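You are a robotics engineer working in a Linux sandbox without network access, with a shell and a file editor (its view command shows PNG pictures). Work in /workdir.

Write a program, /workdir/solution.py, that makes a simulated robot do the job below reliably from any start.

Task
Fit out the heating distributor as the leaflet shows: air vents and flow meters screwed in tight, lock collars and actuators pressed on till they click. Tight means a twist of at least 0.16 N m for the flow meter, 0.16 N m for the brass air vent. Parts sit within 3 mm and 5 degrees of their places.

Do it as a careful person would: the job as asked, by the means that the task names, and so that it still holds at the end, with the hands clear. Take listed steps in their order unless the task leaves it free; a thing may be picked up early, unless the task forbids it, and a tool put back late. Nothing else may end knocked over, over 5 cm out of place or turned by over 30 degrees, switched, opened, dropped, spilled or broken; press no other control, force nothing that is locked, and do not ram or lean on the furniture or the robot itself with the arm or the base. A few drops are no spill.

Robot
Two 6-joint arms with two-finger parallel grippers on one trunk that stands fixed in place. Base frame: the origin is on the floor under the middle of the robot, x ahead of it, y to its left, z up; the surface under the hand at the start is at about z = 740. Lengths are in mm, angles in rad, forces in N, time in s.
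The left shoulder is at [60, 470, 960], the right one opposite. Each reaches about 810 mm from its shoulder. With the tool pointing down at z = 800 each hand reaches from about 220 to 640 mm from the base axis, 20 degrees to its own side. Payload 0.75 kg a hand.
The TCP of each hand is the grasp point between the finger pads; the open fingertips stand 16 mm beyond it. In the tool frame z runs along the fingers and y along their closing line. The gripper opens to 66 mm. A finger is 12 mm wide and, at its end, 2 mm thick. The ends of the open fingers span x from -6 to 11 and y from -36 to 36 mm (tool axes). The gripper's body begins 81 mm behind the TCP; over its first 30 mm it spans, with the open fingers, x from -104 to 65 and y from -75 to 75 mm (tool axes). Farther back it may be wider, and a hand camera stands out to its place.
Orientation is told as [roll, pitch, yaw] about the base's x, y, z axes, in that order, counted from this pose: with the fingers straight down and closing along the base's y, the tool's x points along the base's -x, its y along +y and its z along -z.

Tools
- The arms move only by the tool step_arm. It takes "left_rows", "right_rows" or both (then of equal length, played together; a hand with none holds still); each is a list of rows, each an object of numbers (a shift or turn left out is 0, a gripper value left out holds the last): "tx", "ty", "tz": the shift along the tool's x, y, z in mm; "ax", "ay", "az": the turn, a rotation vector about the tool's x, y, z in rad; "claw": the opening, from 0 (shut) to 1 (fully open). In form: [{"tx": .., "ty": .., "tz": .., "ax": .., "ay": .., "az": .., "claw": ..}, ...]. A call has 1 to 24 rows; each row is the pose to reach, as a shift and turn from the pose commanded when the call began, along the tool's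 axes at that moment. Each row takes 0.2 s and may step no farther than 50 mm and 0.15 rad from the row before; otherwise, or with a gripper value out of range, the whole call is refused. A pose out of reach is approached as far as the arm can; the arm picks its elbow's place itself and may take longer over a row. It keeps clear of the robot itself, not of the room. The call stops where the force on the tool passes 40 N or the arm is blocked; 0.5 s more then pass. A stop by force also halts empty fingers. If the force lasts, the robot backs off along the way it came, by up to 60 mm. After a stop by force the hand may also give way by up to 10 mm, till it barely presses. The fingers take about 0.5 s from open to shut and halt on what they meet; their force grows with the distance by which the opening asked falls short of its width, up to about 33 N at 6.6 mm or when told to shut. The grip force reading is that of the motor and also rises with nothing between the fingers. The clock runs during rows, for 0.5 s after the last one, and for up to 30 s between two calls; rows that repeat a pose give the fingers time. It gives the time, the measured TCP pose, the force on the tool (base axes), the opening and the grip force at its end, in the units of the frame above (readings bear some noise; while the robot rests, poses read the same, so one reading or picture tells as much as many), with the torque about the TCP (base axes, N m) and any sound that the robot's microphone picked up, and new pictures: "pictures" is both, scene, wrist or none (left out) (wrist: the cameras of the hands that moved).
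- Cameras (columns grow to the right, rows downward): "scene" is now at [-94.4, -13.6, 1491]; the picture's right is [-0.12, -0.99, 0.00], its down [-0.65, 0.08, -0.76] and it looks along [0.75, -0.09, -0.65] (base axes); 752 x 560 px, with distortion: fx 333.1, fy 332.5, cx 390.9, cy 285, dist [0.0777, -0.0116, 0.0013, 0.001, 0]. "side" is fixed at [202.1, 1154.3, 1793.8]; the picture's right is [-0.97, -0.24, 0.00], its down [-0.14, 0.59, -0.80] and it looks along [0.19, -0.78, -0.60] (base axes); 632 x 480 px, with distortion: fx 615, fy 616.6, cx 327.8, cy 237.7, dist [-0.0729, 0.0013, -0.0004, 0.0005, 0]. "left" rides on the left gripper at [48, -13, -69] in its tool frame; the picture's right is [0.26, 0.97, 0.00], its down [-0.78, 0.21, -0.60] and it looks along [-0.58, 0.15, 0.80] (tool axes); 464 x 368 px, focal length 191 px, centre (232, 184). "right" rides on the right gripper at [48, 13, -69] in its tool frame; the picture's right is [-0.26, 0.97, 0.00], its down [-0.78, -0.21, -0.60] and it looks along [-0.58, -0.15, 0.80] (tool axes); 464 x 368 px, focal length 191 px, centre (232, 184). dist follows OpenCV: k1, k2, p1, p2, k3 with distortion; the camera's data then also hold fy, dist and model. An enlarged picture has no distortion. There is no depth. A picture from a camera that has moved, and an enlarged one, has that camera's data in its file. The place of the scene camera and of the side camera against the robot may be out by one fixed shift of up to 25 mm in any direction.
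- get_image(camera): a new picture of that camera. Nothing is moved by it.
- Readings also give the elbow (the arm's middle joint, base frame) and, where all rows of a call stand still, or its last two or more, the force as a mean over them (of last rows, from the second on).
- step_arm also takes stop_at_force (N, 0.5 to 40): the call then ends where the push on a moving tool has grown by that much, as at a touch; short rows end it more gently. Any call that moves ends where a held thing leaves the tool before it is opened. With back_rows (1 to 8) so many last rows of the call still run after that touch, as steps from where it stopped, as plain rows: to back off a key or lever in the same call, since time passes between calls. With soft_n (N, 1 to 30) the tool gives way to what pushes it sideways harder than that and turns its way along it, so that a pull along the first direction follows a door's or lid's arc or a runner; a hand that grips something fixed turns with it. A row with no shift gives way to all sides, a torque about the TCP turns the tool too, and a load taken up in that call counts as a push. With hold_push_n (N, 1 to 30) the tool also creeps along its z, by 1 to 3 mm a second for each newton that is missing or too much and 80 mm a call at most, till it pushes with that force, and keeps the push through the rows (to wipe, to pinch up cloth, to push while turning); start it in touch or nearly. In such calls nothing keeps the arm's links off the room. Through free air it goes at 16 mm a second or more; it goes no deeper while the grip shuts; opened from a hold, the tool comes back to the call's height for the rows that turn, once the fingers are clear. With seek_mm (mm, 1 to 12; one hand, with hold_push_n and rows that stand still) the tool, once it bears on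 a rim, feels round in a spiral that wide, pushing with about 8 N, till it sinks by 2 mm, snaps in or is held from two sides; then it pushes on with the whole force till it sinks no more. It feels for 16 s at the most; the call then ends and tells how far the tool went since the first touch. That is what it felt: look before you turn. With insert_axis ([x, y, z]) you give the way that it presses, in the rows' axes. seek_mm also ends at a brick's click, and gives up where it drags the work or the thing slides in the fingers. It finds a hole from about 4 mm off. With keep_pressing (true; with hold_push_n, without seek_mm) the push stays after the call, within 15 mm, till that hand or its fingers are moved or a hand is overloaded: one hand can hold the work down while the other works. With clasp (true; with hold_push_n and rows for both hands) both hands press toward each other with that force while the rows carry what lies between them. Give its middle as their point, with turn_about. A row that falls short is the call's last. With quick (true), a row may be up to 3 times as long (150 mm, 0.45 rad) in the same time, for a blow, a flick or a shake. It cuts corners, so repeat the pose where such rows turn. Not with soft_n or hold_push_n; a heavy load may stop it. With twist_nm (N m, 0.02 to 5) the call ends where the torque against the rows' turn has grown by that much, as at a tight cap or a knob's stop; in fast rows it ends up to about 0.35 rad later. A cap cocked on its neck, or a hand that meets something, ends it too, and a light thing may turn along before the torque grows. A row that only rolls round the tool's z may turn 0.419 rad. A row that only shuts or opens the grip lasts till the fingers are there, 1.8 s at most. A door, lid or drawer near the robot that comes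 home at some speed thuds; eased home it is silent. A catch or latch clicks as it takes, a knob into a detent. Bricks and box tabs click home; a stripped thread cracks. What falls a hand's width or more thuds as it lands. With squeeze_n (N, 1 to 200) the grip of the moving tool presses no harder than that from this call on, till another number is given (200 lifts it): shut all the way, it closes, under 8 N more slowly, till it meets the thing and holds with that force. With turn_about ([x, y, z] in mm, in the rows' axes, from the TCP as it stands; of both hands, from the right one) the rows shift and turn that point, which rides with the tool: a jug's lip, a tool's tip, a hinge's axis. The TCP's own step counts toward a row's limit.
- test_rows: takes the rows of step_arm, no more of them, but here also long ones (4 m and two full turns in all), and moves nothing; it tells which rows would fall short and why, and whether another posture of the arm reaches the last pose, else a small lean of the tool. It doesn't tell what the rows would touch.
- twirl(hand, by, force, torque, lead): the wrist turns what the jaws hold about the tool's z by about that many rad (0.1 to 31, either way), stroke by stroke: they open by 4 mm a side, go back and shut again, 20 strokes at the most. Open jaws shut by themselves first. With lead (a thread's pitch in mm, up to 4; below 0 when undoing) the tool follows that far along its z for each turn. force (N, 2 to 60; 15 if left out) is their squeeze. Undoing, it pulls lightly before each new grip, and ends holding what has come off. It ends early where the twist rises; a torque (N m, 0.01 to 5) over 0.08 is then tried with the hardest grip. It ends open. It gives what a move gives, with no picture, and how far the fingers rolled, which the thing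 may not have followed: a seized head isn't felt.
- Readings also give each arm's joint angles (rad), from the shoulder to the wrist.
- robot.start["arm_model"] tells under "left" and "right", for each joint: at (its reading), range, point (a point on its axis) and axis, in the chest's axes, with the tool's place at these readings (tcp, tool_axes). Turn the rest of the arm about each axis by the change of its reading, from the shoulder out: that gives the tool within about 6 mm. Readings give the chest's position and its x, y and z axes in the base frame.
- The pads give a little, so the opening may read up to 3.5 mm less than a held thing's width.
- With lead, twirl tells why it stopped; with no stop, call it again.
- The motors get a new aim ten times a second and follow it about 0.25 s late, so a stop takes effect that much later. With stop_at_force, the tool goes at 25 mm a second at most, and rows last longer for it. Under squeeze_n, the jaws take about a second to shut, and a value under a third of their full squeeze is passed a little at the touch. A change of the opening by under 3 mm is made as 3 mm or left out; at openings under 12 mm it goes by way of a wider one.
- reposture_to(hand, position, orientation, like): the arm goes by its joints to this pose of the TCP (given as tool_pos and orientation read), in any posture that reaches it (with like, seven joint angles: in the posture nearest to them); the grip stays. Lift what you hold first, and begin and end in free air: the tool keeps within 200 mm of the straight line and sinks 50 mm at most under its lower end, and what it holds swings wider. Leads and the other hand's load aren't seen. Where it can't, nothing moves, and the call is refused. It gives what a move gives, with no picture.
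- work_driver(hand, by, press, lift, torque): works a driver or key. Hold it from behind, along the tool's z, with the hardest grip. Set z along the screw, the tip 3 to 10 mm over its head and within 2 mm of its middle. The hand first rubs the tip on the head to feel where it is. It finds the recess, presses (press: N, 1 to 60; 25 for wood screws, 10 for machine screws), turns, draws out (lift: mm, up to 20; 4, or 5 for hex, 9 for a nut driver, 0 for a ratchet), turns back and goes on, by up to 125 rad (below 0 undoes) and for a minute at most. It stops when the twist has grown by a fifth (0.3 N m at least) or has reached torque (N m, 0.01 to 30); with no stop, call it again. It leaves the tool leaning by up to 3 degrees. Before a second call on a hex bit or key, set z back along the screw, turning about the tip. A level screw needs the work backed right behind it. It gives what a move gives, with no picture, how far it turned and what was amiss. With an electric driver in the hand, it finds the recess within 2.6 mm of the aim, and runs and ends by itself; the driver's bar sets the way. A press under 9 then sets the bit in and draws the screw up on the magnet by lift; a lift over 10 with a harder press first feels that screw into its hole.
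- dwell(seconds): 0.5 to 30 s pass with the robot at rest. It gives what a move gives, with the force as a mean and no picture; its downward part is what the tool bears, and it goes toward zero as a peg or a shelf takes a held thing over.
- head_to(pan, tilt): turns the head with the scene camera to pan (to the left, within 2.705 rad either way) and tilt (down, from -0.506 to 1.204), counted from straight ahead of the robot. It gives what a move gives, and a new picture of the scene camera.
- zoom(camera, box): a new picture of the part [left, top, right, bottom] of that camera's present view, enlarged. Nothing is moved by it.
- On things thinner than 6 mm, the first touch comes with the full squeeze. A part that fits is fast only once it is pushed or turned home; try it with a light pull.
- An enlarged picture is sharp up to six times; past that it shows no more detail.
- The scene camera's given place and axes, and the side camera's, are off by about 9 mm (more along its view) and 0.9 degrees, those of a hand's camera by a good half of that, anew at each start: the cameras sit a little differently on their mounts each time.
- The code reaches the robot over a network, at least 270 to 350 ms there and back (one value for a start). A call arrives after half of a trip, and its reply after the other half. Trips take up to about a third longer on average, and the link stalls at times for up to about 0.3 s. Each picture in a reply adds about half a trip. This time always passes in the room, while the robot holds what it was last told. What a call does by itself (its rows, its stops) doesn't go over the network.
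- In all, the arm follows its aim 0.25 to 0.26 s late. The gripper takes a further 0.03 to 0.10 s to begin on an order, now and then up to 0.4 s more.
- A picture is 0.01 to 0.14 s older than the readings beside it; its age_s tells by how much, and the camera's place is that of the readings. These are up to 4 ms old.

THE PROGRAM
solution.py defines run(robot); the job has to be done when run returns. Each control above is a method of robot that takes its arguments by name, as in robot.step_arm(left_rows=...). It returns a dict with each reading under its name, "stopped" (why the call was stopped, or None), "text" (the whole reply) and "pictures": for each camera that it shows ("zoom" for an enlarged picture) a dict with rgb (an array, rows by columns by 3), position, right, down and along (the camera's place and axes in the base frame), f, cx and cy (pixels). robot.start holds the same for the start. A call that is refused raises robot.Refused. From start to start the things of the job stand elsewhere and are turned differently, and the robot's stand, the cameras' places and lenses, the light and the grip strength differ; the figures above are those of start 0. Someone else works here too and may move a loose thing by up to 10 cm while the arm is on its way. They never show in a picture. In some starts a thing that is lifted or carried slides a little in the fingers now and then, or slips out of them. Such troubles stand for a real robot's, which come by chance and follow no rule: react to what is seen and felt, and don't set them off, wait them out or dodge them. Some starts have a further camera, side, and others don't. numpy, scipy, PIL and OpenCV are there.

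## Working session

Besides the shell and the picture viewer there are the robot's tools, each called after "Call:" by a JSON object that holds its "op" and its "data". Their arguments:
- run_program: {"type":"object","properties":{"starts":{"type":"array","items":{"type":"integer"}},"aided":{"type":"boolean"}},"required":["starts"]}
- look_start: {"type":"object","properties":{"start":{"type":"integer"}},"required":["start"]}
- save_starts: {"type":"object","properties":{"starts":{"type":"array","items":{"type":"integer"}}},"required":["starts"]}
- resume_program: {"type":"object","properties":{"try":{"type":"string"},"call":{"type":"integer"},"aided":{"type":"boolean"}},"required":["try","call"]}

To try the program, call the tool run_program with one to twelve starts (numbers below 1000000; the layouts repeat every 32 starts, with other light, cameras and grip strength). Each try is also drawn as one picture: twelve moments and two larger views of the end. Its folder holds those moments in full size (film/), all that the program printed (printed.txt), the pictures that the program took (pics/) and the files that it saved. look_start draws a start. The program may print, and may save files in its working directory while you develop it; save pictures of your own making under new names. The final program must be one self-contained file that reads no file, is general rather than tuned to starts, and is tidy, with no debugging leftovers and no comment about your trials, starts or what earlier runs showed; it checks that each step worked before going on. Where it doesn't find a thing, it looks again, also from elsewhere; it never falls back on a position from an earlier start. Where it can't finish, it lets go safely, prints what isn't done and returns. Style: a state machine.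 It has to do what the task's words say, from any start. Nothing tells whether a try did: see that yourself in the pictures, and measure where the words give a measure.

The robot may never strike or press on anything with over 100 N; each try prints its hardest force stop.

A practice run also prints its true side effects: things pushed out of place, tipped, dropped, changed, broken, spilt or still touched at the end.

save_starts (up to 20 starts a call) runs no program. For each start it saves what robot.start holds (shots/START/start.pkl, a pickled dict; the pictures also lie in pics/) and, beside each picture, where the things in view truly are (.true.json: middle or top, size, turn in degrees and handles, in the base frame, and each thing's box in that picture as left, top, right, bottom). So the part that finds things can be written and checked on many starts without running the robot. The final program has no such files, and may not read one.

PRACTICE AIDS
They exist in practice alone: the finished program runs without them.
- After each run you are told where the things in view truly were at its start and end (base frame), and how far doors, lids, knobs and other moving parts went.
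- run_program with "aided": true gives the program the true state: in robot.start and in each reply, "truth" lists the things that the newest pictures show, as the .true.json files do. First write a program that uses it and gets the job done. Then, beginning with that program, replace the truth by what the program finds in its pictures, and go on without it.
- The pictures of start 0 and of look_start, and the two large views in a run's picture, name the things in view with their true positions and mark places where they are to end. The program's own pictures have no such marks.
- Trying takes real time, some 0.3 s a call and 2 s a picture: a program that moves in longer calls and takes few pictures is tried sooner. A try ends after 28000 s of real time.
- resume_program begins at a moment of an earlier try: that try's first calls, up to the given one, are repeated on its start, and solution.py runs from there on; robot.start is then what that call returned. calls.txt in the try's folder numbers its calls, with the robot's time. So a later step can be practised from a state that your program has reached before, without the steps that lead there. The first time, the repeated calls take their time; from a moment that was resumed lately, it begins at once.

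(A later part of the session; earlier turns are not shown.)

```bash
cd /workdir/dev; wc -l p[0-9]_*.py lib3.py; ls /workdir/runs | tail -20
```

```text
    74 p0_base.py
    91 p1_solid.py
   261 p2_vision.py
    47 p3_kin.py
   106 p4_model.py
   183 p5_world.py
   186 p6_survey.py
   303 p7_arm.py
   216 p8_plan.py
   390 p9_job.py
   122 lib3.py
  1979 total
024_start46
024_start47
024_start48
024_start49
025_start107
025_start130
025_start139
025_start162
025_start171
025_start194
025_start43
025_start66
025_start75
025_start98
026_start107
026_start34
026_start43
026_start66
026_start75
026_start98
```

```bash
cd /workdir/dev; cat p9_job.py
```

```text
# ---------------------------------------------------------------------------
# The job
# ---------------------------------------------------------------------------

MOST_EFFORT = 20
TIGHT = 0.16                              # N m
PRESS_FORCES = (12, 19, 25, 30, 34, 38)   # N


class State(Enum):
    START = auto()
    CALIBRATE = auto()
    SURVEY = auto()
    EXAMINE = auto()
    LOOK_AROUND = auto()
    CHOOSE = auto()
    PICK = auto()
    PUT = auto()
    SCREW = auto()
    PRESS = auto()
    RECOVER = auto()
    LAY_DOWN = auto()
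    FINISH = auto()
    END = auto()


class Job:
    """Each state is the method of that name; it returns the next state, or raises a Setback."""

    def __init__(self, robot):
        self.robot, self.head = robot, Head(robot)
        self.arms, self.world = [], None
        self.arm = self.seat = self.move = self.stance = None
        self.tries = self.snags = 0                 # with the part that is in the fingers; in backing off
        self.mishap = np.array([550.0, 0, TABLE])   # where a step last went wrong
        self.sought = dict.fromkeys(KINDS, 0)       # how many parts have been looked for everywhere in vain
        self.searched = set()                       # the spots at which that has been done since a part was last moved

    def run(self):
        state = State.START
        while state is not State.END:
            try:
                state = getattr(self, state.name.lower())()
            except Setback as setback:
                print(f"{state.name}: {setback}")
                state = self.after_setback(state)

    def after_setback(self, state):
        if state is State.FINISH:
            return State.END
        if self.seat is None or self.seat.effort > MOST_EFFORT + 4:
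            return State.FINISH
        self.seat.effort += 1
        self.snags = self.snags + 1 if state is State.RECOVER else 0
        return State.RECOVER

    def use(self, arm):
        """Makes this the working arm; the other one keeps out of its way."""
        self.arm = arm
        for other in self.arms:
            if other is not arm:
                other.park(self.world)

    # --- looking ---

    def start(self):
        for hand in SIDE:
            self.arms.append(Arm(self.robot, hand))
            self.arms[-1].wake()
        for pan in (0, 0.25, -0.25, 0.1):
            self.world = self.head.find_distributor(pan)
            if self.world and self.head.find_leaflet(self.world):
                break
        if self.world is None:
            raise Setback("the distributor is not to be seen")
        return State.CALIBRATE

    def calibrate(self):
        """Each hand looks at the distributor from several sides."""
        for arm in self.arms:
            side, seen = SIDE[arm.hand], 0
            for x, y, z, heading, tilt in ((-70, 70, 215, -0.8, 0.4), (-90, 50, 200, -0.2, 0.5), (-30, 80, 205, -1.4, 0.6),
                                           (-70, 70, 180, -0.8, 0.4), (-90, 90, 260, -0.8, 0.2), (-60, 60, 200, -0.5, 0.6)):
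                if seen < 3:
                    arm.travel(self.world, frame(self.world.distributor[:3, 3] + (x, side * y, z), aim(side * heading, tilt)))
                    seen += arm.take_bearings(self.world)
            arm.park(self.world)
            if seen < 2:
                raise Setback(f"the {arm.hand} hand does not see the distributor")
        return State.SURVEY

    def survey(self):
        self.use(None)
        self.head.find_parts(self.world)
        return State.LOOK_AROUND if self.unsought() else State.CHOOSE

    def unsought(self):
        return [kind for kind in KINDS if self.world.missing(kind) > self.sought[kind]]

    def look_at(self, spot):
        """A hand's camera looks for missing parts around a spot."""
        stance = self.unsought() and viewing_stance(self.world, self.arms, spot)
        if stance:
            self.use(stance.arm)
            self.arm.travel(self.world, stance.tool(frame(spot)), OPEN)
            for kind in self.unsought():
                part = self.arm.find_anyhow(self.world, kind, spot)
                self.world.loose += [part] if part else []

    def examine(self):
        """A part that is lost is first looked for where that happened: on the distributor, and below."""
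        for spot in [seat.rest for seat in self.world.seats if norm((seat.rest - self.mishap)[:2]) < 30][:1] + [self.mishap]:
            self.look_at(spot)
        return State.SURVEY

    def look_around(self):
        """Missing parts are looked for where the scene has changed, on the distributor, and then all over the table."""
        def by_distance(spots):
            around = grid((-60, 61), (-60, 61), 30, 0).reshape(-1, 3)
            return sorted(spots, key=lambda spot: norm(spot - self.mishap) + 250 * self.head.sees(spot + around).all())

        for spot in (*by_distance(self.head.changes)[:5], *apply(self.world.distributor, [(0, y, PORT_TOP) for y in (-70, 30)]),
                     *by_distance(grid((300, 800), (-480, 481), 120).reshape(-1, 3))):
            if self.unsought() and tuple(spot) not in self.searched:
                self.searched.add(tuple(spot))
                self.look_at(spot)
        self.sought = {kind: self.world.missing(kind) for kind in KINDS}
        return State.CHOOSE

    # --- deciding ---

    def choose(self):
        """Takes the seats in the leaflet's order; one for which no part can be got at is put off till the next is done."""
        world = self.world
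        for arm in self.arms:
            while arm.pops:
                world.doubt_clicks(arm.pops.pop())
        seats = [seat for seat in world.seats if not seat.done and world.is_open(seat) and seat.effort < MOST_EFFORT]
        self.seat = seat = min(seats, key=lambda seat: seat.put_off, default=None)
        if seat is None:
            return State.FINISH
        for other in seats:
            if other is seat or other.kind.straddle:
                world.adopt(other)
        if seat.part:
            return self.fastening()
        self.move = next_move(world, self.arms, seat)
        if self.move:
            seat.effort += 1
            self.use(self.move.stance.arm)
            return State.PICK
        if seat.put_off:
            self.sought[seat.kind] = 0
            self.searched.clear()
        seat.effort += 7 if seat.put_off else 0
        seat.put_off = True
        return State.SURVEY

    def fastening(self):
        self.stance = fastening_stance(self.world, self.arms, self.seat)
        if self.stance is None:
            raise Setback(f"no hand can get at the {self.seat.kind.name}")
        self.use(self.stance.arm)
        return State.PRESS if self.seat.kind.straddle else State.SCREW

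    # --- fetching ---

    def pick(self):
        arm, world, part, stance = self.arm, self.world, self.move.part, self.move.stance
        kind, self.mishap = part.kind, part.middle
        above = (apply(part.pose, kind.skin) - apply(part.pose, UP * kind.grip))[:, 2].max() + 12
        views = raised(stance.tool(part.pose), np.arange(above + 10, above + 130, 15)[:, None]) @ frame((0, 0, -25))
        room = world.obstacles().clearance(*arm.balls(arm.joints_for(views), stance.opening), 18)
        arm.travel(world, views[room.argmax()], stance.opening)
        seen = None
        for doubt, heights in ((7, (above, 20)), (2, (6, 0))):
            seen = arm.find(world, part, (doubt, doubt, 1.5), if_hidden=seen)
            if seen is None or norm((seen[:3, 3] - part.foot)[:2]) > 3 * doubt:
                world.loose.remove(part)
                world.doubted.append(part.middle)
                raise Setback(f"the {kind.name} is not where it was seen")
            part.pose = seen
            for height in heights:
                arm.slide(raised(stance.tool(part.pose), height))
        arm.claw(0)
        world.loose.remove(part)
        arm.held, arm.hold, self.tries = replace(part, sunk=False), stance.hold, 0
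        self.searched.clear()
        arm.rise(20, stride=7)
        arm.rise(45)
        arm.check_hold(world)
        return State.PUT

    def put(self):
        arm, world, place = self.arm, self.world, self.move.place
        kind, final = place.kind, place is self.seat
        stance = best_of(put_stances(world, arm, place, arm.hold[None], final and self.move.part.upright))
        if stance is None:
            raise Setback(f"there is no room for the {kind.name} as it sits in the fingers")

        def at(height, turn=stance.sweep):
            return replace(stance, hold=arm.hold).tool(place.site(height), turn)

        clear = place.mouth + place.sleeve
        arm.travel(world, at(clear + HOVER))
        for height in (clear + 10, place.mouth + 5):
            arm.take_bearings(world)
            arm.check_hold(world)
            arm.settle(at(height))
        clicks, depth = arm.clicks, self.release_height(place, at)
        sunk = self.lower(place, at, max(depth, place.mouth - 12))
        if sunk and depth < place.mouth - 12:
            self.lower(place, at, depth)
        arm.take_bearings(world)
        arm.check_hold(world)
        miss = arm.part_pose()[:3, 3] - place.rest
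        if miss[2] > (place.mouth + 4 if place.sleeve else max(2.5, place.mouth / 2)) or norm(miss[:2]) > 4:
            raise Setback(f"the {kind.name} does not go in")
        if stance.sweep:
            self.stroke([at(-1, turn) for turn in self.turns(stance)], push=4, guarded=True)
        self.let_go(kind.width + REGRIP_SPARE, max(clear - miss[2], kind.height - kind.grip) + 15)
        if not final:
            world.loose.append(place.filled())
            return State.SURVEY
        place.part = place.filled()
        return self.fastened() if kind.straddle and arm.clicks > clicks else self.fastening()

    def release_height(self, place, at):
        """A collar is lowered as far as the fingers have room between the glasses, and slides down the rest."""
        if not place.sleeve:
            return 0.0
        heights = np.linspace(0, SLIDE, 9)
        joints = self.arm.joints_for(np.array([at(height - 2) for height in heights]))
        room = self.world.obstacles(place.rest).clearance(*self.arm.balls(joints, COLLAR.width + REGRIP_SPARE), AMPLE_ROOM)
        return min(heights[(room > 5) & np.isfinite(ease(joints))], default=SLIDE)

    def lower(self, place, at, height):
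        """Lowers the part to a height with a light push; where it hangs on a rim, moves it in circles till it sinks."""
        arm, angles = self.arm, np.linspace(0, 3 * np.pi, 19)
        start = max(height, arm.part_pose()[2, 3] - place.rest[2] - 1)
        arm.bear(arm.joints_for(np.array([at(level) for level in np.linspace(start, height, int((start - height) / 2.5) + 2)])), 2)
        for radius in (2, 3.5, 0):
            if arm.part_pose()[2, 3] - place.rest[2] < height + np.clip((place.mouth - height) / 2, 2, 6):
                return True
            if radius:
                circle = about(UP, angles) @ (radius, 0, 0) * np.sin(angles / 3)[:, None] ** 0.25
                arm.bear(arm.joints_for(frame(circle) @ at(height)), 2)
        return False

    def let_go(self, opening, rise):
        self.arm.held = None
        self.arm.relax(opening)
        self.arm.rise(rise, stride=12)

    # --- fastening ---

    @staticmethod
    def turns(stance):
        """The turns of a clockwise stroke."""
        return np.linspace(stance.sweep, -stance.sweep, int(stance.sweep / 0.055) + 3)[1:]

    def stroke(self, poses, push, guarded):
        """Turns what the fingers grip through these poses. Tells how far it went and whether it was ended early."""
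        arm, before = self.arm, self.arm.tool()
        guard = {"twist_nm": TIGHT + 0.04} if guarded else {}
        stopped = arm.follow(arm.joints_for(np.array(poses)) + arm.yielding(push), **guard)
        return -gap(before, arm.tool())[5], bool(stopped)

    def height_over_home(self, seat):
        picture = self.arm.picture()
        self.arm.take_bearings(self.world, picture)
        seat.part.pose = frame((seat.home + seat.rest) / 2)
        seen = self.arm.find(self.world, seat.part, (0.7, 0.7, 3), picture)
        if seen is None:
            seat.part = None
            raise Setback(f"the {seat.kind.name} is not to be seen on its seat")
        return seen[2, 3] - seat.home[2]

    def screw(self):
        """Turns the part down stroke by stroke, till two strokes in a row end tight and it is seen to be home."""
        arm, seat, stance = self.arm, self.seat, self.stance
        kind, site = seat.kind, frame(seat.home)
        opening, first = stance.opening, stance.tool(site, stance.sweep)
        above = kind.rest + kind.height - kind.grip + 12
        arm.travel(self.world, raised(first, above), opening)
        arm.take_bearings(self.world)
        arm.slide(raised(first, 18))
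        self.height_over_home(seat)
        arm.slide(raised(first, 5))
        total, running, tight, guarded = 0.0, [WRIST_FRICTION], 0, True
        while tight < 2:
            if total > 7 * 2 * np.pi:
                raise Setback(f"the {kind.name} does not get tight")
            arm.slide(first)
            arm.claw(0)
            if not arm.grips(kind):
                raise Setback(f"the {kind.name} is not between the fingers")
            angle, early = self.stroke([stance.tool(site, turn) for turn in self.turns(stance)], 4 * (total < np.pi), guarded)
            total += max(angle, 2.0 * early)
            tight = 0 if early or arm.twist - np.median(running) < TIGHT else tight + 1
            guarded = guarded and not (early or tight)
            running += [arm.twist] * guarded
            arm.relax(opening)
            back = np.linspace(stance.sweep - angle, stance.sweep, int(abs(angle) / 0.135) + 2)[1:]
            arm.go(arm.joints_for(np.array([raised(stance.tool(site, turn), 2) for turn in back])))
        arm.slide(raised(first, 18), stride=8)
        if self.height_over_home(seat) > kind.rest / 2:
            raise Setback(f"the {kind.name} is stuck on its thread")
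        arm.rise(above - 12, stride=12)
        return self.fastened()

    def press(self):
        """Pushes the part down with the fingertips, harder and harder, till it clicks."""
        arm, seat, stance = self.arm, self.seat, self.stance
        kind = seat.kind
        touch = stance.tool(frame(seat.rest))
        above = max(kind.mouth + kind.sleeve - kind.height + 20, 28)
        arm.travel(self.world, raised(touch, above), stance.opening)
        arm.take_bearings(self.world)
        arm.settle(raised(touch, above - 8))
        arm.slide(raised(touch, 14))
        self.height_over_home(seat)
        for height in (6, 1):
            arm.slide(raised(touch, height))
        clicks, joints = arm.clicks, arm.joints_for(raised(touch, -kind.rest))
        for force in PRESS_FORCES:
            if arm.follow([joints + arm.yielding(force)] * 2) or arm.clicks > clicks:
                break
        arm.relax()
        arm.rise(above, stride=12)
        if arm.clicks == clicks and not seat.clicked:
            raise Setback(f"the {kind.name} has not clicked")
        return self.fastened()

    def fastened(self):
        self.seat.done, self.seat.clicked, self.seat.part.pose = True, bool(self.seat.kind.straddle), frame(self.seat.home)
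        for seat in self.world.seats:
            seat.put_off = False
        for arm in self.arms:
            arm.failures.clear()
        return State.SURVEY

    # --- when something is amiss, and at the end ---

    def recover(self):
        """Backs off. A part in the fingers is left if it is stuck; else it is tried again, and then set down for a new grip."""
        arm, world = self.arm, self.world
        if arm is None:
            return State.SURVEY
        self.mishap = arm.tool()[:3, 3] * (1, 1, 0) + UP * TABLE
        arm.failures.append(arm.tool())
        if self.snags > 1 or not (arm.held and arm.grips(arm.held.kind)):
            self.let_go(arm.opening or arm.width + REGRIP_SPARE, 60)
            return State.EXAMINE if self.unsought() else State.SURVEY
        arm.relax()
        arm.rise(40, stride=12)
        self.tries += 1
        if self.tries > 1:
            places = [place for place in waiting_places(world, arm.held.kind) if norm(place.rest - self.move.place.rest) > 1]
            self.move = best_of(Move(arm.held, stance, place, stance.merit) for place in places if place is not self.seat
                                for stance in put_stances(world, arm, place, arm.hold[None]))
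        return State.PUT if self.move and self.tries < 4 else State.LAY_DOWN

    def lay_down(self):
        """The last resort: lowers the part onto a free spot of the table, however it sits in the fingers."""
        arm = self.arm
        spot = min(free_spots(self.world, SIDE_BANDS), key=lambda spot: norm(spot - SHOULDER[arm.hand]))
        tool = frame(spot, aim(bearing(spot - SHOULDER[arm.hand]), 0.4))
        lowest = min(apply(tool @ inv(arm.hold), arm.held.kind.skin)[:, 2].min(), TABLE - 18)
        goal = raised(tool, TABLE - lowest)
        arm.travel(self.world, raised(goal, 30))
        arm.bear(arm.line(arm.tool(), goal, 4), 2)
        self.let_go(OPEN, 90)
        self.mishap = spot
        return State.EXAMINE

    def finish(self):
        seats = self.world.seats if self.world else []
        left = [seat.kind.name for seat in seats if not seat.done] if seats else ["all of it"]
        print("Not done: " + ", ".join(left) if left else "All parts are fitted.")
        if self.arm and self.arm.held:
            self.lay_down()
        if self.world:
            self.use(None)
        return State.END


def run(robot):
    Job(robot).run()
```

```bash
cd /workdir/dev; cat p0_base.py p1_solid.py p3_kin.py p4_model.py
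```

```text
import copy
import itertools
from dataclasses import dataclass, field, replace
from enum import Enum, auto

import cv2
import numpy as np
from scipy.ndimage import maximum_filter, minimum_filter1d
from scipy.spatial import ConvexHull
from scipy.spatial.transform import Rotation

# ---------------------------------------------------------------------------
# Poses: 4 x 4 matrices, or arrays of them; mm and rad
# ---------------------------------------------------------------------------

SIDEWAYS, UP = np.eye(3)[1:]


def norm(vectors):
    return np.linalg.norm(vectors, axis=-1)


def unit(vectors):
    return vectors / np.maximum(norm(vectors), 1e-9)[..., None]


def rot(vectors):
    vectors = np.array(vectors, float)
    return Rotation.from_rotvec(vectors.reshape(-1, 3)).as_matrix().reshape(*vectors.shape, 3)


def about(axis, angles):
    return rot(np.multiply.outer(angles, axis))


def rotvec(matrix):
    return Rotation.from_matrix(matrix).as_rotvec()


def frame(position=(0, 0, 0), axes=np.eye(3)):
    pose = np.zeros(np.broadcast_shapes(np.shape(position)[:-1], axes.shape[:-2]) + (4, 4))
    pose[..., :3, :3], pose[..., :3, 3], pose[..., 3, 3] = axes, position, 1
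    return pose


def inv(pose):
    return frame(-pose[:3, :3].T @ pose[:3, 3], pose[:3, :3].T)


def apply(pose, points):
    """Points carried by a pose; a list of points gives one list for each of many poses."""
    shift = pose[..., :3, 3] if pose.ndim == 2 else pose[..., None, :3, 3]
    return np.asarray(points, float) @ np.swapaxes(pose[..., :3, :3], -1, -2) + shift


def nudge(pose, step, pivot=None):
    """The pose shifted by step[:3] and turned by step[3:] about the pivot (its origin by default)."""
    pivot = pose[:3, 3] if pivot is None else pivot
    turn = rot(step[3:])
    return frame(pivot + step[:3] + turn @ (pose[:3, 3] - pivot), turn @ pose[:3, :3])


def gap(pose, goal):
    """The step that nudges pose onto goal."""
    return np.r_[goal[:3, 3] - pose[:3, 3], rotvec(goal[:3, :3] @ pose[:3, :3].T)]


def raised(pose, height):
    return frame(UP * height) @ pose


def bearing(vectors):
    return np.arctan2(vectors[..., 1], vectors[..., 0])


# ---------------------------------------------------------------------------
# Solids: every thing is modelled as a list of convex pieces
# ---------------------------------------------------------------------------

# How a material looks: darkness, yellowness, redness.
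LOOKS = {
    "unknown": (0, 0.05, 0), "steel": (0, 0, 0), "white": (-0.1, 0, 0), "glass": (0, 0.05, 0.05),
    "brass": (0, 0.65, 0.15), "wood": (0, 0.45, 0.25), "red": (0.2, 0.55, 1.1), "blue": (0.1, -0.8, -0.35),
    "grey": (0.7, 0, 0), "black": (1.0, 0, 0), "hole": (1.2, 0.4, 0.15),
}


class Solid:
    """The convex hull of some points. Its edges count with `weight` in a fit (0: it only hides things).

    `seams` are the heights of level edges that do not show.
    """

    def __init__(self, points, material, weight=1.0, seams=()):
        hull = ConvexHull(points)
        self.points = hull.points[hull.vertices]
        self.look, self.weight = np.array(LOOKS[material], float), weight
        self.planes = np.unique(hull.equations.round(6), axis=0)
        self.centre = (self.points.min(0) + self.points.max(0)) / 2
        self.radius = norm(self.points - self.centre).max()
        face, corner = np.nonzero(hull.neighbors > np.arange(len(hull.neighbors))[:, None])
        normals = hull.equations[np.c_[face, hull.neighbors[face, corner]], :3]
        ends = hull.points[hull.simplices[face[:, None], (corner[:, None] + [1, 2]) % 3]]
        bend = (normals[:, 0] * normals[:, 1]).sum(1)
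        real = (bend < 0.9999) & ~(np.isin(ends[:, 0, 2], seams) & (ends[:, 0, 2] == ends[:, 1, 2]))
        self.ends, self.normals, self.sharp = ends[real], normals[real], bend[real] < 0.85

    def moved(self, pose):
        other, normals = copy.copy(self), self.planes[:, :3] @ pose[:3, :3].T
        other.points, other.centre, other.ends = (apply(pose, points) for points in (self.points, self.centre, self.ends))
        other.planes, other.normals = np.c_[normals, self.planes[:, 3] - normals @ pose[:3, 3]], self.normals @ pose[:3, :3].T
        return other

    def entry(self, eye, rays):
        """How far each unit ray from the eye runs before it enters the solid (inf where it misses)."""
        distance = np.full(len(rays), np.inf)
        offset = self.centre - eye
        near = np.flatnonzero(offset @ offset - (rays @ offset) ** 2 < self.radius ** 2)
        slope = rays[near] @ self.planes[:, :3].T
        cross = -(self.planes[:, :3] @ eye + self.planes[:, 3]) / np.where(slope == 0, 1e-12, slope)
        enter = np.where(slope < 0, cross, -np.inf).max(1)
        leave = np.where(slope >= 0, cross, np.inf).min(1)
        distance[near] = np.where((enter < leave) & (enter > 0), enter, np.inf)
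        return distance

    def outline(self, eye):
        """The edges that can show from the eye: the contour and the sharp creases."""
        facing = (self.normals * (eye - self.ends[:, :1])).sum(2) > 0
        return self.ends[(facing[:, 0] != facing[:, 1]) | (self.sharp & facing.any(1))]


def turned(profile, at=(0, 0, 0), sides=36, phase=0.0):
    """The points of a body of revolution about z; the profile is a list of (radius, height)."""
    angles = phase + np.arange(sides) * 2 * np.pi / sides
    return np.array([(r * np.cos(a), r * np.sin(a), h) for r, h in profile for a in angles]) + at


def rod(radius, low, high, at=(0, 0, 0), **options):
    return turned([(radius, low), (radius, high)], at, **options)


def box(xs, ys, zs):
    return np.array(list(itertools.product(xs, ys, zs)), float)


def along_y(points, x, z):
    """Lays points that were built along z down along y."""
    return points[:, [0, 2, 1]] + (x, 0, z)


def rounded(half_width, half_height, corner, low, high):
    """A bar along z with rounded long edges."""
    angles = np.arange(7) * np.pi / 12
    return np.array([(sx * (half_width - corner + corner * np.cos(a)), sy * (half_height - corner + corner * np.sin(a)), h)
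                     for sx in (-1, 1) for sy in (-1, 1) for a in angles for h in (low, high)])


def skin(corners, spacing):
    """Points spread over the edges and faces of a convex hull."""
    hull = ConvexHull(corners)
    shares = np.array([(a, b, 40 - a - b) for a in range(41) for b in range(41 - a)]) / 40
    shares = shares[np.argsort((shares > 0).sum(1), kind="stable")]
    points = np.einsum("sc,fcx->sfx", shares, hull.points[hull.simplices]).reshape(-1, 3)
    return points[np.unique((points / spacing).round(), axis=0, return_index=True)[1]]


# ---------------------------------------------------------------------------
# The arms' kinematics
# ---------------------------------------------------------------------------

SIDE = {"left": 1, "right": -1}
SHOULDER = {hand: np.array([60.0, 470.0 * side, 960.0]) for hand, side in SIDE.items()}
UPPER_ARM, FOREARM, TOOL_LENGTH = 305.85, 300.0, 199.7
JOINT_LIMITS = np.array([(-3.0, -3.1, 0.21, -3.0, -1.8, -3.0), (3.0, -0.17, 2.8, 3.0, 2.17, 3.0)])
DOWN = np.diag([-1.0, 1.0, -1.0])


def aim(heading, tilt):
    """Tool axes with the fingers leaning `tilt` from straight down toward `heading`, closing level."""
    return about(UP, heading) @ about(-SIDEWAYS, tilt) @ DOWN


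def forward(hand, joints):
    """The tool's pose, and a point on and the direction of each joint's axis.

    The joints are: turn of the base, dip of the upper arm, bend of the elbow, forearm roll, wrist bend, tool roll.
    """
    pose, points, axes = frame(SHOULDER[hand]), [], []
    for k, (axis, link) in enumerate(zip((2, 1, 1, 0, 1, 0), (0, UPPER_ARM, FOREARM, 0, 0, TOOL_LENGTH))):
        points.append(pose[..., :3, 3])
        axes.append(pose[..., :3, axis])
        pose = pose @ frame(axes=about(np.eye(3)[axis], joints[..., k])) @ frame((link, 0, 0))
    return pose @ frame(axes=about(SIDEWAYS, np.pi / 2)), points, axes


def jacobian(hand, joints):
    """The tool's nudge for a unit turn of each joint, as columns."""
    pose, points, axes = forward(hand, joints)
    return np.c_[np.cross(axes, pose[:3, 3] - points), axes].T


def inverse(hand, pose, least_bend=0.0):
    """The joints (elbow up, wrist bent down) for a pose; the arm is stretched toward one out of reach."""
    wrist = pose[..., :3, 3] - TOOL_LENGTH * pose[..., :3, 2] - SHOULDER[hand]
    bend = np.arccos(np.clip((norm(wrist) ** 2 - UPPER_ARM ** 2 - FOREARM ** 2) / (2 * UPPER_ARM * FOREARM), -1, 1))
    bend = np.maximum(bend, least_bend)
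    dip = (-np.arctan2(wrist[..., 2], norm(wrist[..., :2]))
           - np.arctan2(FOREARM * np.sin(bend), UPPER_ARM + FOREARM * np.cos(bend)))
    rest = about(SIDEWAYS, -dip - bend) @ about(UP, -bearing(wrist)) @ pose[..., :3, :3] @ about(SIDEWAYS, -np.pi / 2)
    return np.stack([bearing(wrist), dip, bend, np.arctan2(rest[..., 1, 0], -rest[..., 2, 0]),
                     np.arccos(np.clip(rest[..., 0, 0], -1, 1)), np.arctan2(rest[..., 0, 1], rest[..., 0, 2])], -1)


# ---------------------------------------------------------------------------
# Models: the distributor, the parts, their block, the leaflet and the gripper
# ---------------------------------------------------------------------------

TABLE = 740.0
PORT_TOP, VALVE_TOP = 80.7, 83.0


def distributor_solids():
    """The bare distributor. Its origin is on the table; x points to the blue bar and y to the caps."""
    solids, middle = [], 52.2
    for x, colour in ((-50, "red"), (50, "blue")):
        solids += [Solid(along_y(rounded(16.3, 15.5, 4, -143, 102), x, middle), "brass"),
                   Solid(along_y(turned([(16.85, 121), (16.85, 134.7), (15.5, 137.9), (12.4, 139.2)]), x, middle), colour),
                   Solid(along_y(rod(21, 104.7, 121, sides=6), x, middle), "brass"),
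                   Solid(along_y(rod(15, -153.7, -145, sides=6), x, middle), "brass"),
                   Solid(rod(13.45, 67.7, PORT_TOP, (x, -121.7, 0)), "brass"),
                   Solid(rod(8.9, PORT_TOP, PORT_TOP + 0.05, (x, -121.7, 0)), "hole")]
        for y in (87.9, -90.9):
            solids += [Solid(along_y(rounded(16.8, 16, 4.5, y - 5.5, y + 5.5), x, middle), "steel"),
                       Solid(box((x - 14.2, x + 14.2), (y - 11.6, y + 11.6), (2, 35.7)), "steel", 0.3)]
        for y in (55, 0, -55):
            solids.append(Solid(rod(12.2, 12.9, 24.9, (x, y, 0)), "brass"))
            if colour == "red":
                solids += [Solid(rod(13.1, 67.7, PORT_TOP, (x, y, 0)), "brass"),
                           Solid(rod(10.6, PORT_TOP, PORT_TOP + 0.05, (x, y, 0)), "hole")]
            else:
                solids.append(Solid(turned([(15.05, 67.7), (15.05, VALVE_TOP - 2), (13.05, VALVE_TOP)], (x, y, 0)), "steel"))
    return solids + [Solid(box((-97.2, 97.2), (y - 11.5, y + 11.5), (0, 2)), "steel") for y in (87.9, -90.9)]


@dataclass(eq=False)
class Kind:
    """A kind of part. Its origin is the middle of its foot."""
    name: str
    solids: list
    height: float
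    cap: float            # its radius at the very top
    width: float          # where it is gripped
    grip: float           # height of the fingertips on it
    high_grip: float      # and where there is no room for them so low
    home: float           # height of its foot over the table once it is fitted
    rest: float           # how far above its home it rests before it is fastened
    mouth: float          # how far above its home it has to be in line with its seat
    sleeve: float = 0     # how far its seat reaches into it before that
    straddle: float = 0   # the opening with which the fingertips press it on; 0 if it is screwed in
    droop: float = 0      # by how much its top points down when it lies

    def __post_init__(self):
        self.bulk = [solid.points for solid in self.solids] + [rod(self.cap, 0, self.height)]
        self.skin = skin(np.concatenate(self.bulk), 8)
        self.hole = [Solid(rod(self.solids[0].points[:, 0].max() + 1, 11, 11.05), "hole")]


VENT = Kind("air vent", [Solid(turned([(7, 0), (7.95, 1.2), (7.95, 11.3)]), "brass"), Solid(rod(11, 11.3, 19.3, sides=12), "brass", 0),
                         Solid(turned([(13, 19.3), (15.8, 22.45), (15.8, 54)]), "brass", seams=[54]),
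                         Solid(turned([(16.5, 54), (16.5, 60.2), (5, 63.8)]), "brass", seams=[54, 63.8])],
            height=72, cap=12, width=33, grip=38, high_grip=52, home=71, rest=5, mouth=10)
METER = Kind("flow meter", [Solid(turned([(9, 0), (10, 1), (10, 11)]), "brass"), Solid(rod(12.9, 11, 29.8), "black"),
                            Solid(rod(12.6, 29.8, 29.85), "grey", 0), Solid(turned([(6.9, 29.8), (6.9, 69), (3.5, 74)]), "glass", 0.5),
                            *(Solid(rod(7.05, z, z + 0.6, sides=24), "black", 0.5) for z in range(37, 62, 6))],
             height=74, cap=7, width=26, grip=17, high_grip=22, home=70.5, rest=7, mouth=10.5, droop=0.14)
COLLAR = Kind("lock collar", [Solid(turned([(17.35, -0.3), (17.75, 22.6), (16.15, 26.1)]), "red"), Solid(rod(7.5, 26.1, 26.15), "hole")],
              height=26, cap=16, width=35, grip=11, high_grip=16, home=77, rest=5, mouth=46, sleeve=22, straddle=22)
ACTUATOR = Kind("actuator", [Solid(rod(19.4, 0, 11), "grey"), Solid(turned([(21.5, 11), (21.5, 47.9), (19.55, 52.1)]), "white"),
                             Solid(rod(10.75, 52.1, 55), "blue")],
                height=55, cap=11, width=43, grip=30, high_grip=40, home=70, rest=1.5, mouth=13, straddle=13)

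KINDS = VENT, METER, COLLAR, ACTUATOR

# The seats on the distributor, in the leaflet's order.
SEATS = ([(VENT, (x, -121.7)) for x in (50, -50)] + [(METER, (-50, y)) for y in (-55, 0, 55)]
         + [(COLLAR, (-50, y)) for y in (55, 0, -55)] + [(ACTUATOR, (50, y)) for y in (55, 0, -55)])

DISTRIBUTOR = distributor_solids()
BLOCK_CORNER = np.array([62, 90, 22])
BLOCK = [Solid(box((-1, 1), (-1, 1), (0, 1)) * BLOCK_CORNER, "wood")]
BLOCK_HOLES = [(VENT, (34, y, 11)) for y in (-35, 35)] + [(METER, (-34, y, 11)) for y in (-60, 0, 60)]
LEAFLET = [Solid(np.r_[box((-96.5, -92), (-210, 210), (0,)), box((48, 52), (-210, 210), (265,))], "white"),
           Solid(box((-92, 90), (-210, 210), (0, 2)), "white", 0.5),
           *(Solid([(x, y + side, z) for x, z in ((-86, 2), (76, 2), (30, 220)) for side in (-1.5, 1.5)], "white", 0.5)
             for y in (-127, 127))]
LEAFLET_BULK = [box((x, 96), (-212, 212), (0, (x + 118) * 1.82)) for x in np.linspace(-100, 29, 7)]

CHEST = [Solid(box((-20, 158), (-620, 620), (890, 912)), "black")]
# The points between the fingertips, in the tool's frame, that go on the axis of a standing and of a fallen part.
TIP, PAD = np.array([6.0, 0.0, 14.0]), np.array([3.0, 0.0, 9.0])


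def finger_pieces(opening, side, tip_end=16):
    tip, middle, knee, root = (box(xs, side * (opening / 2 + np.array(ys)), (z,)) for xs, ys, z in (
        ((-2, 8), (0.2, 1.85), tip_end), ((-19.6, 18.2), (5, 23.3), -34), ((-29, 31), (6.8, 28), -56), ((-21, 22), (7.3, 28), -80)))
    return np.r_[tip, middle], np.r_[middle, knee, root]


def finger_solids(opening):
    """Both fingers, in the tool's frame."""
    return [Solid(piece, "black", weight) for side in (-1, 1) for piece, weight in zip(finger_pieces(opening, side), (1, 0))]


FINGER_SKIN = np.concatenate([skin(piece, 6) for piece in finger_pieces(0, 1, tip_end=9)])
PALM_SKIN = np.r_[skin(box((-21, 21), (-75, 75), (-108, -78)), 9), skin(box((-35, 35), (-50, 50), (-108, -82)), 9),
                  skin(box((-104, -35), (-22, 22), (-150, -85)), 12)]
CAMERA_SKIN = np.r_[skin(box((44, 65), (4, 25), (-88, -68)), 6), skin(box((35, 60), (4, 25), (-108, -88)), 9)]
LINK_RADIUS = 36.0
```

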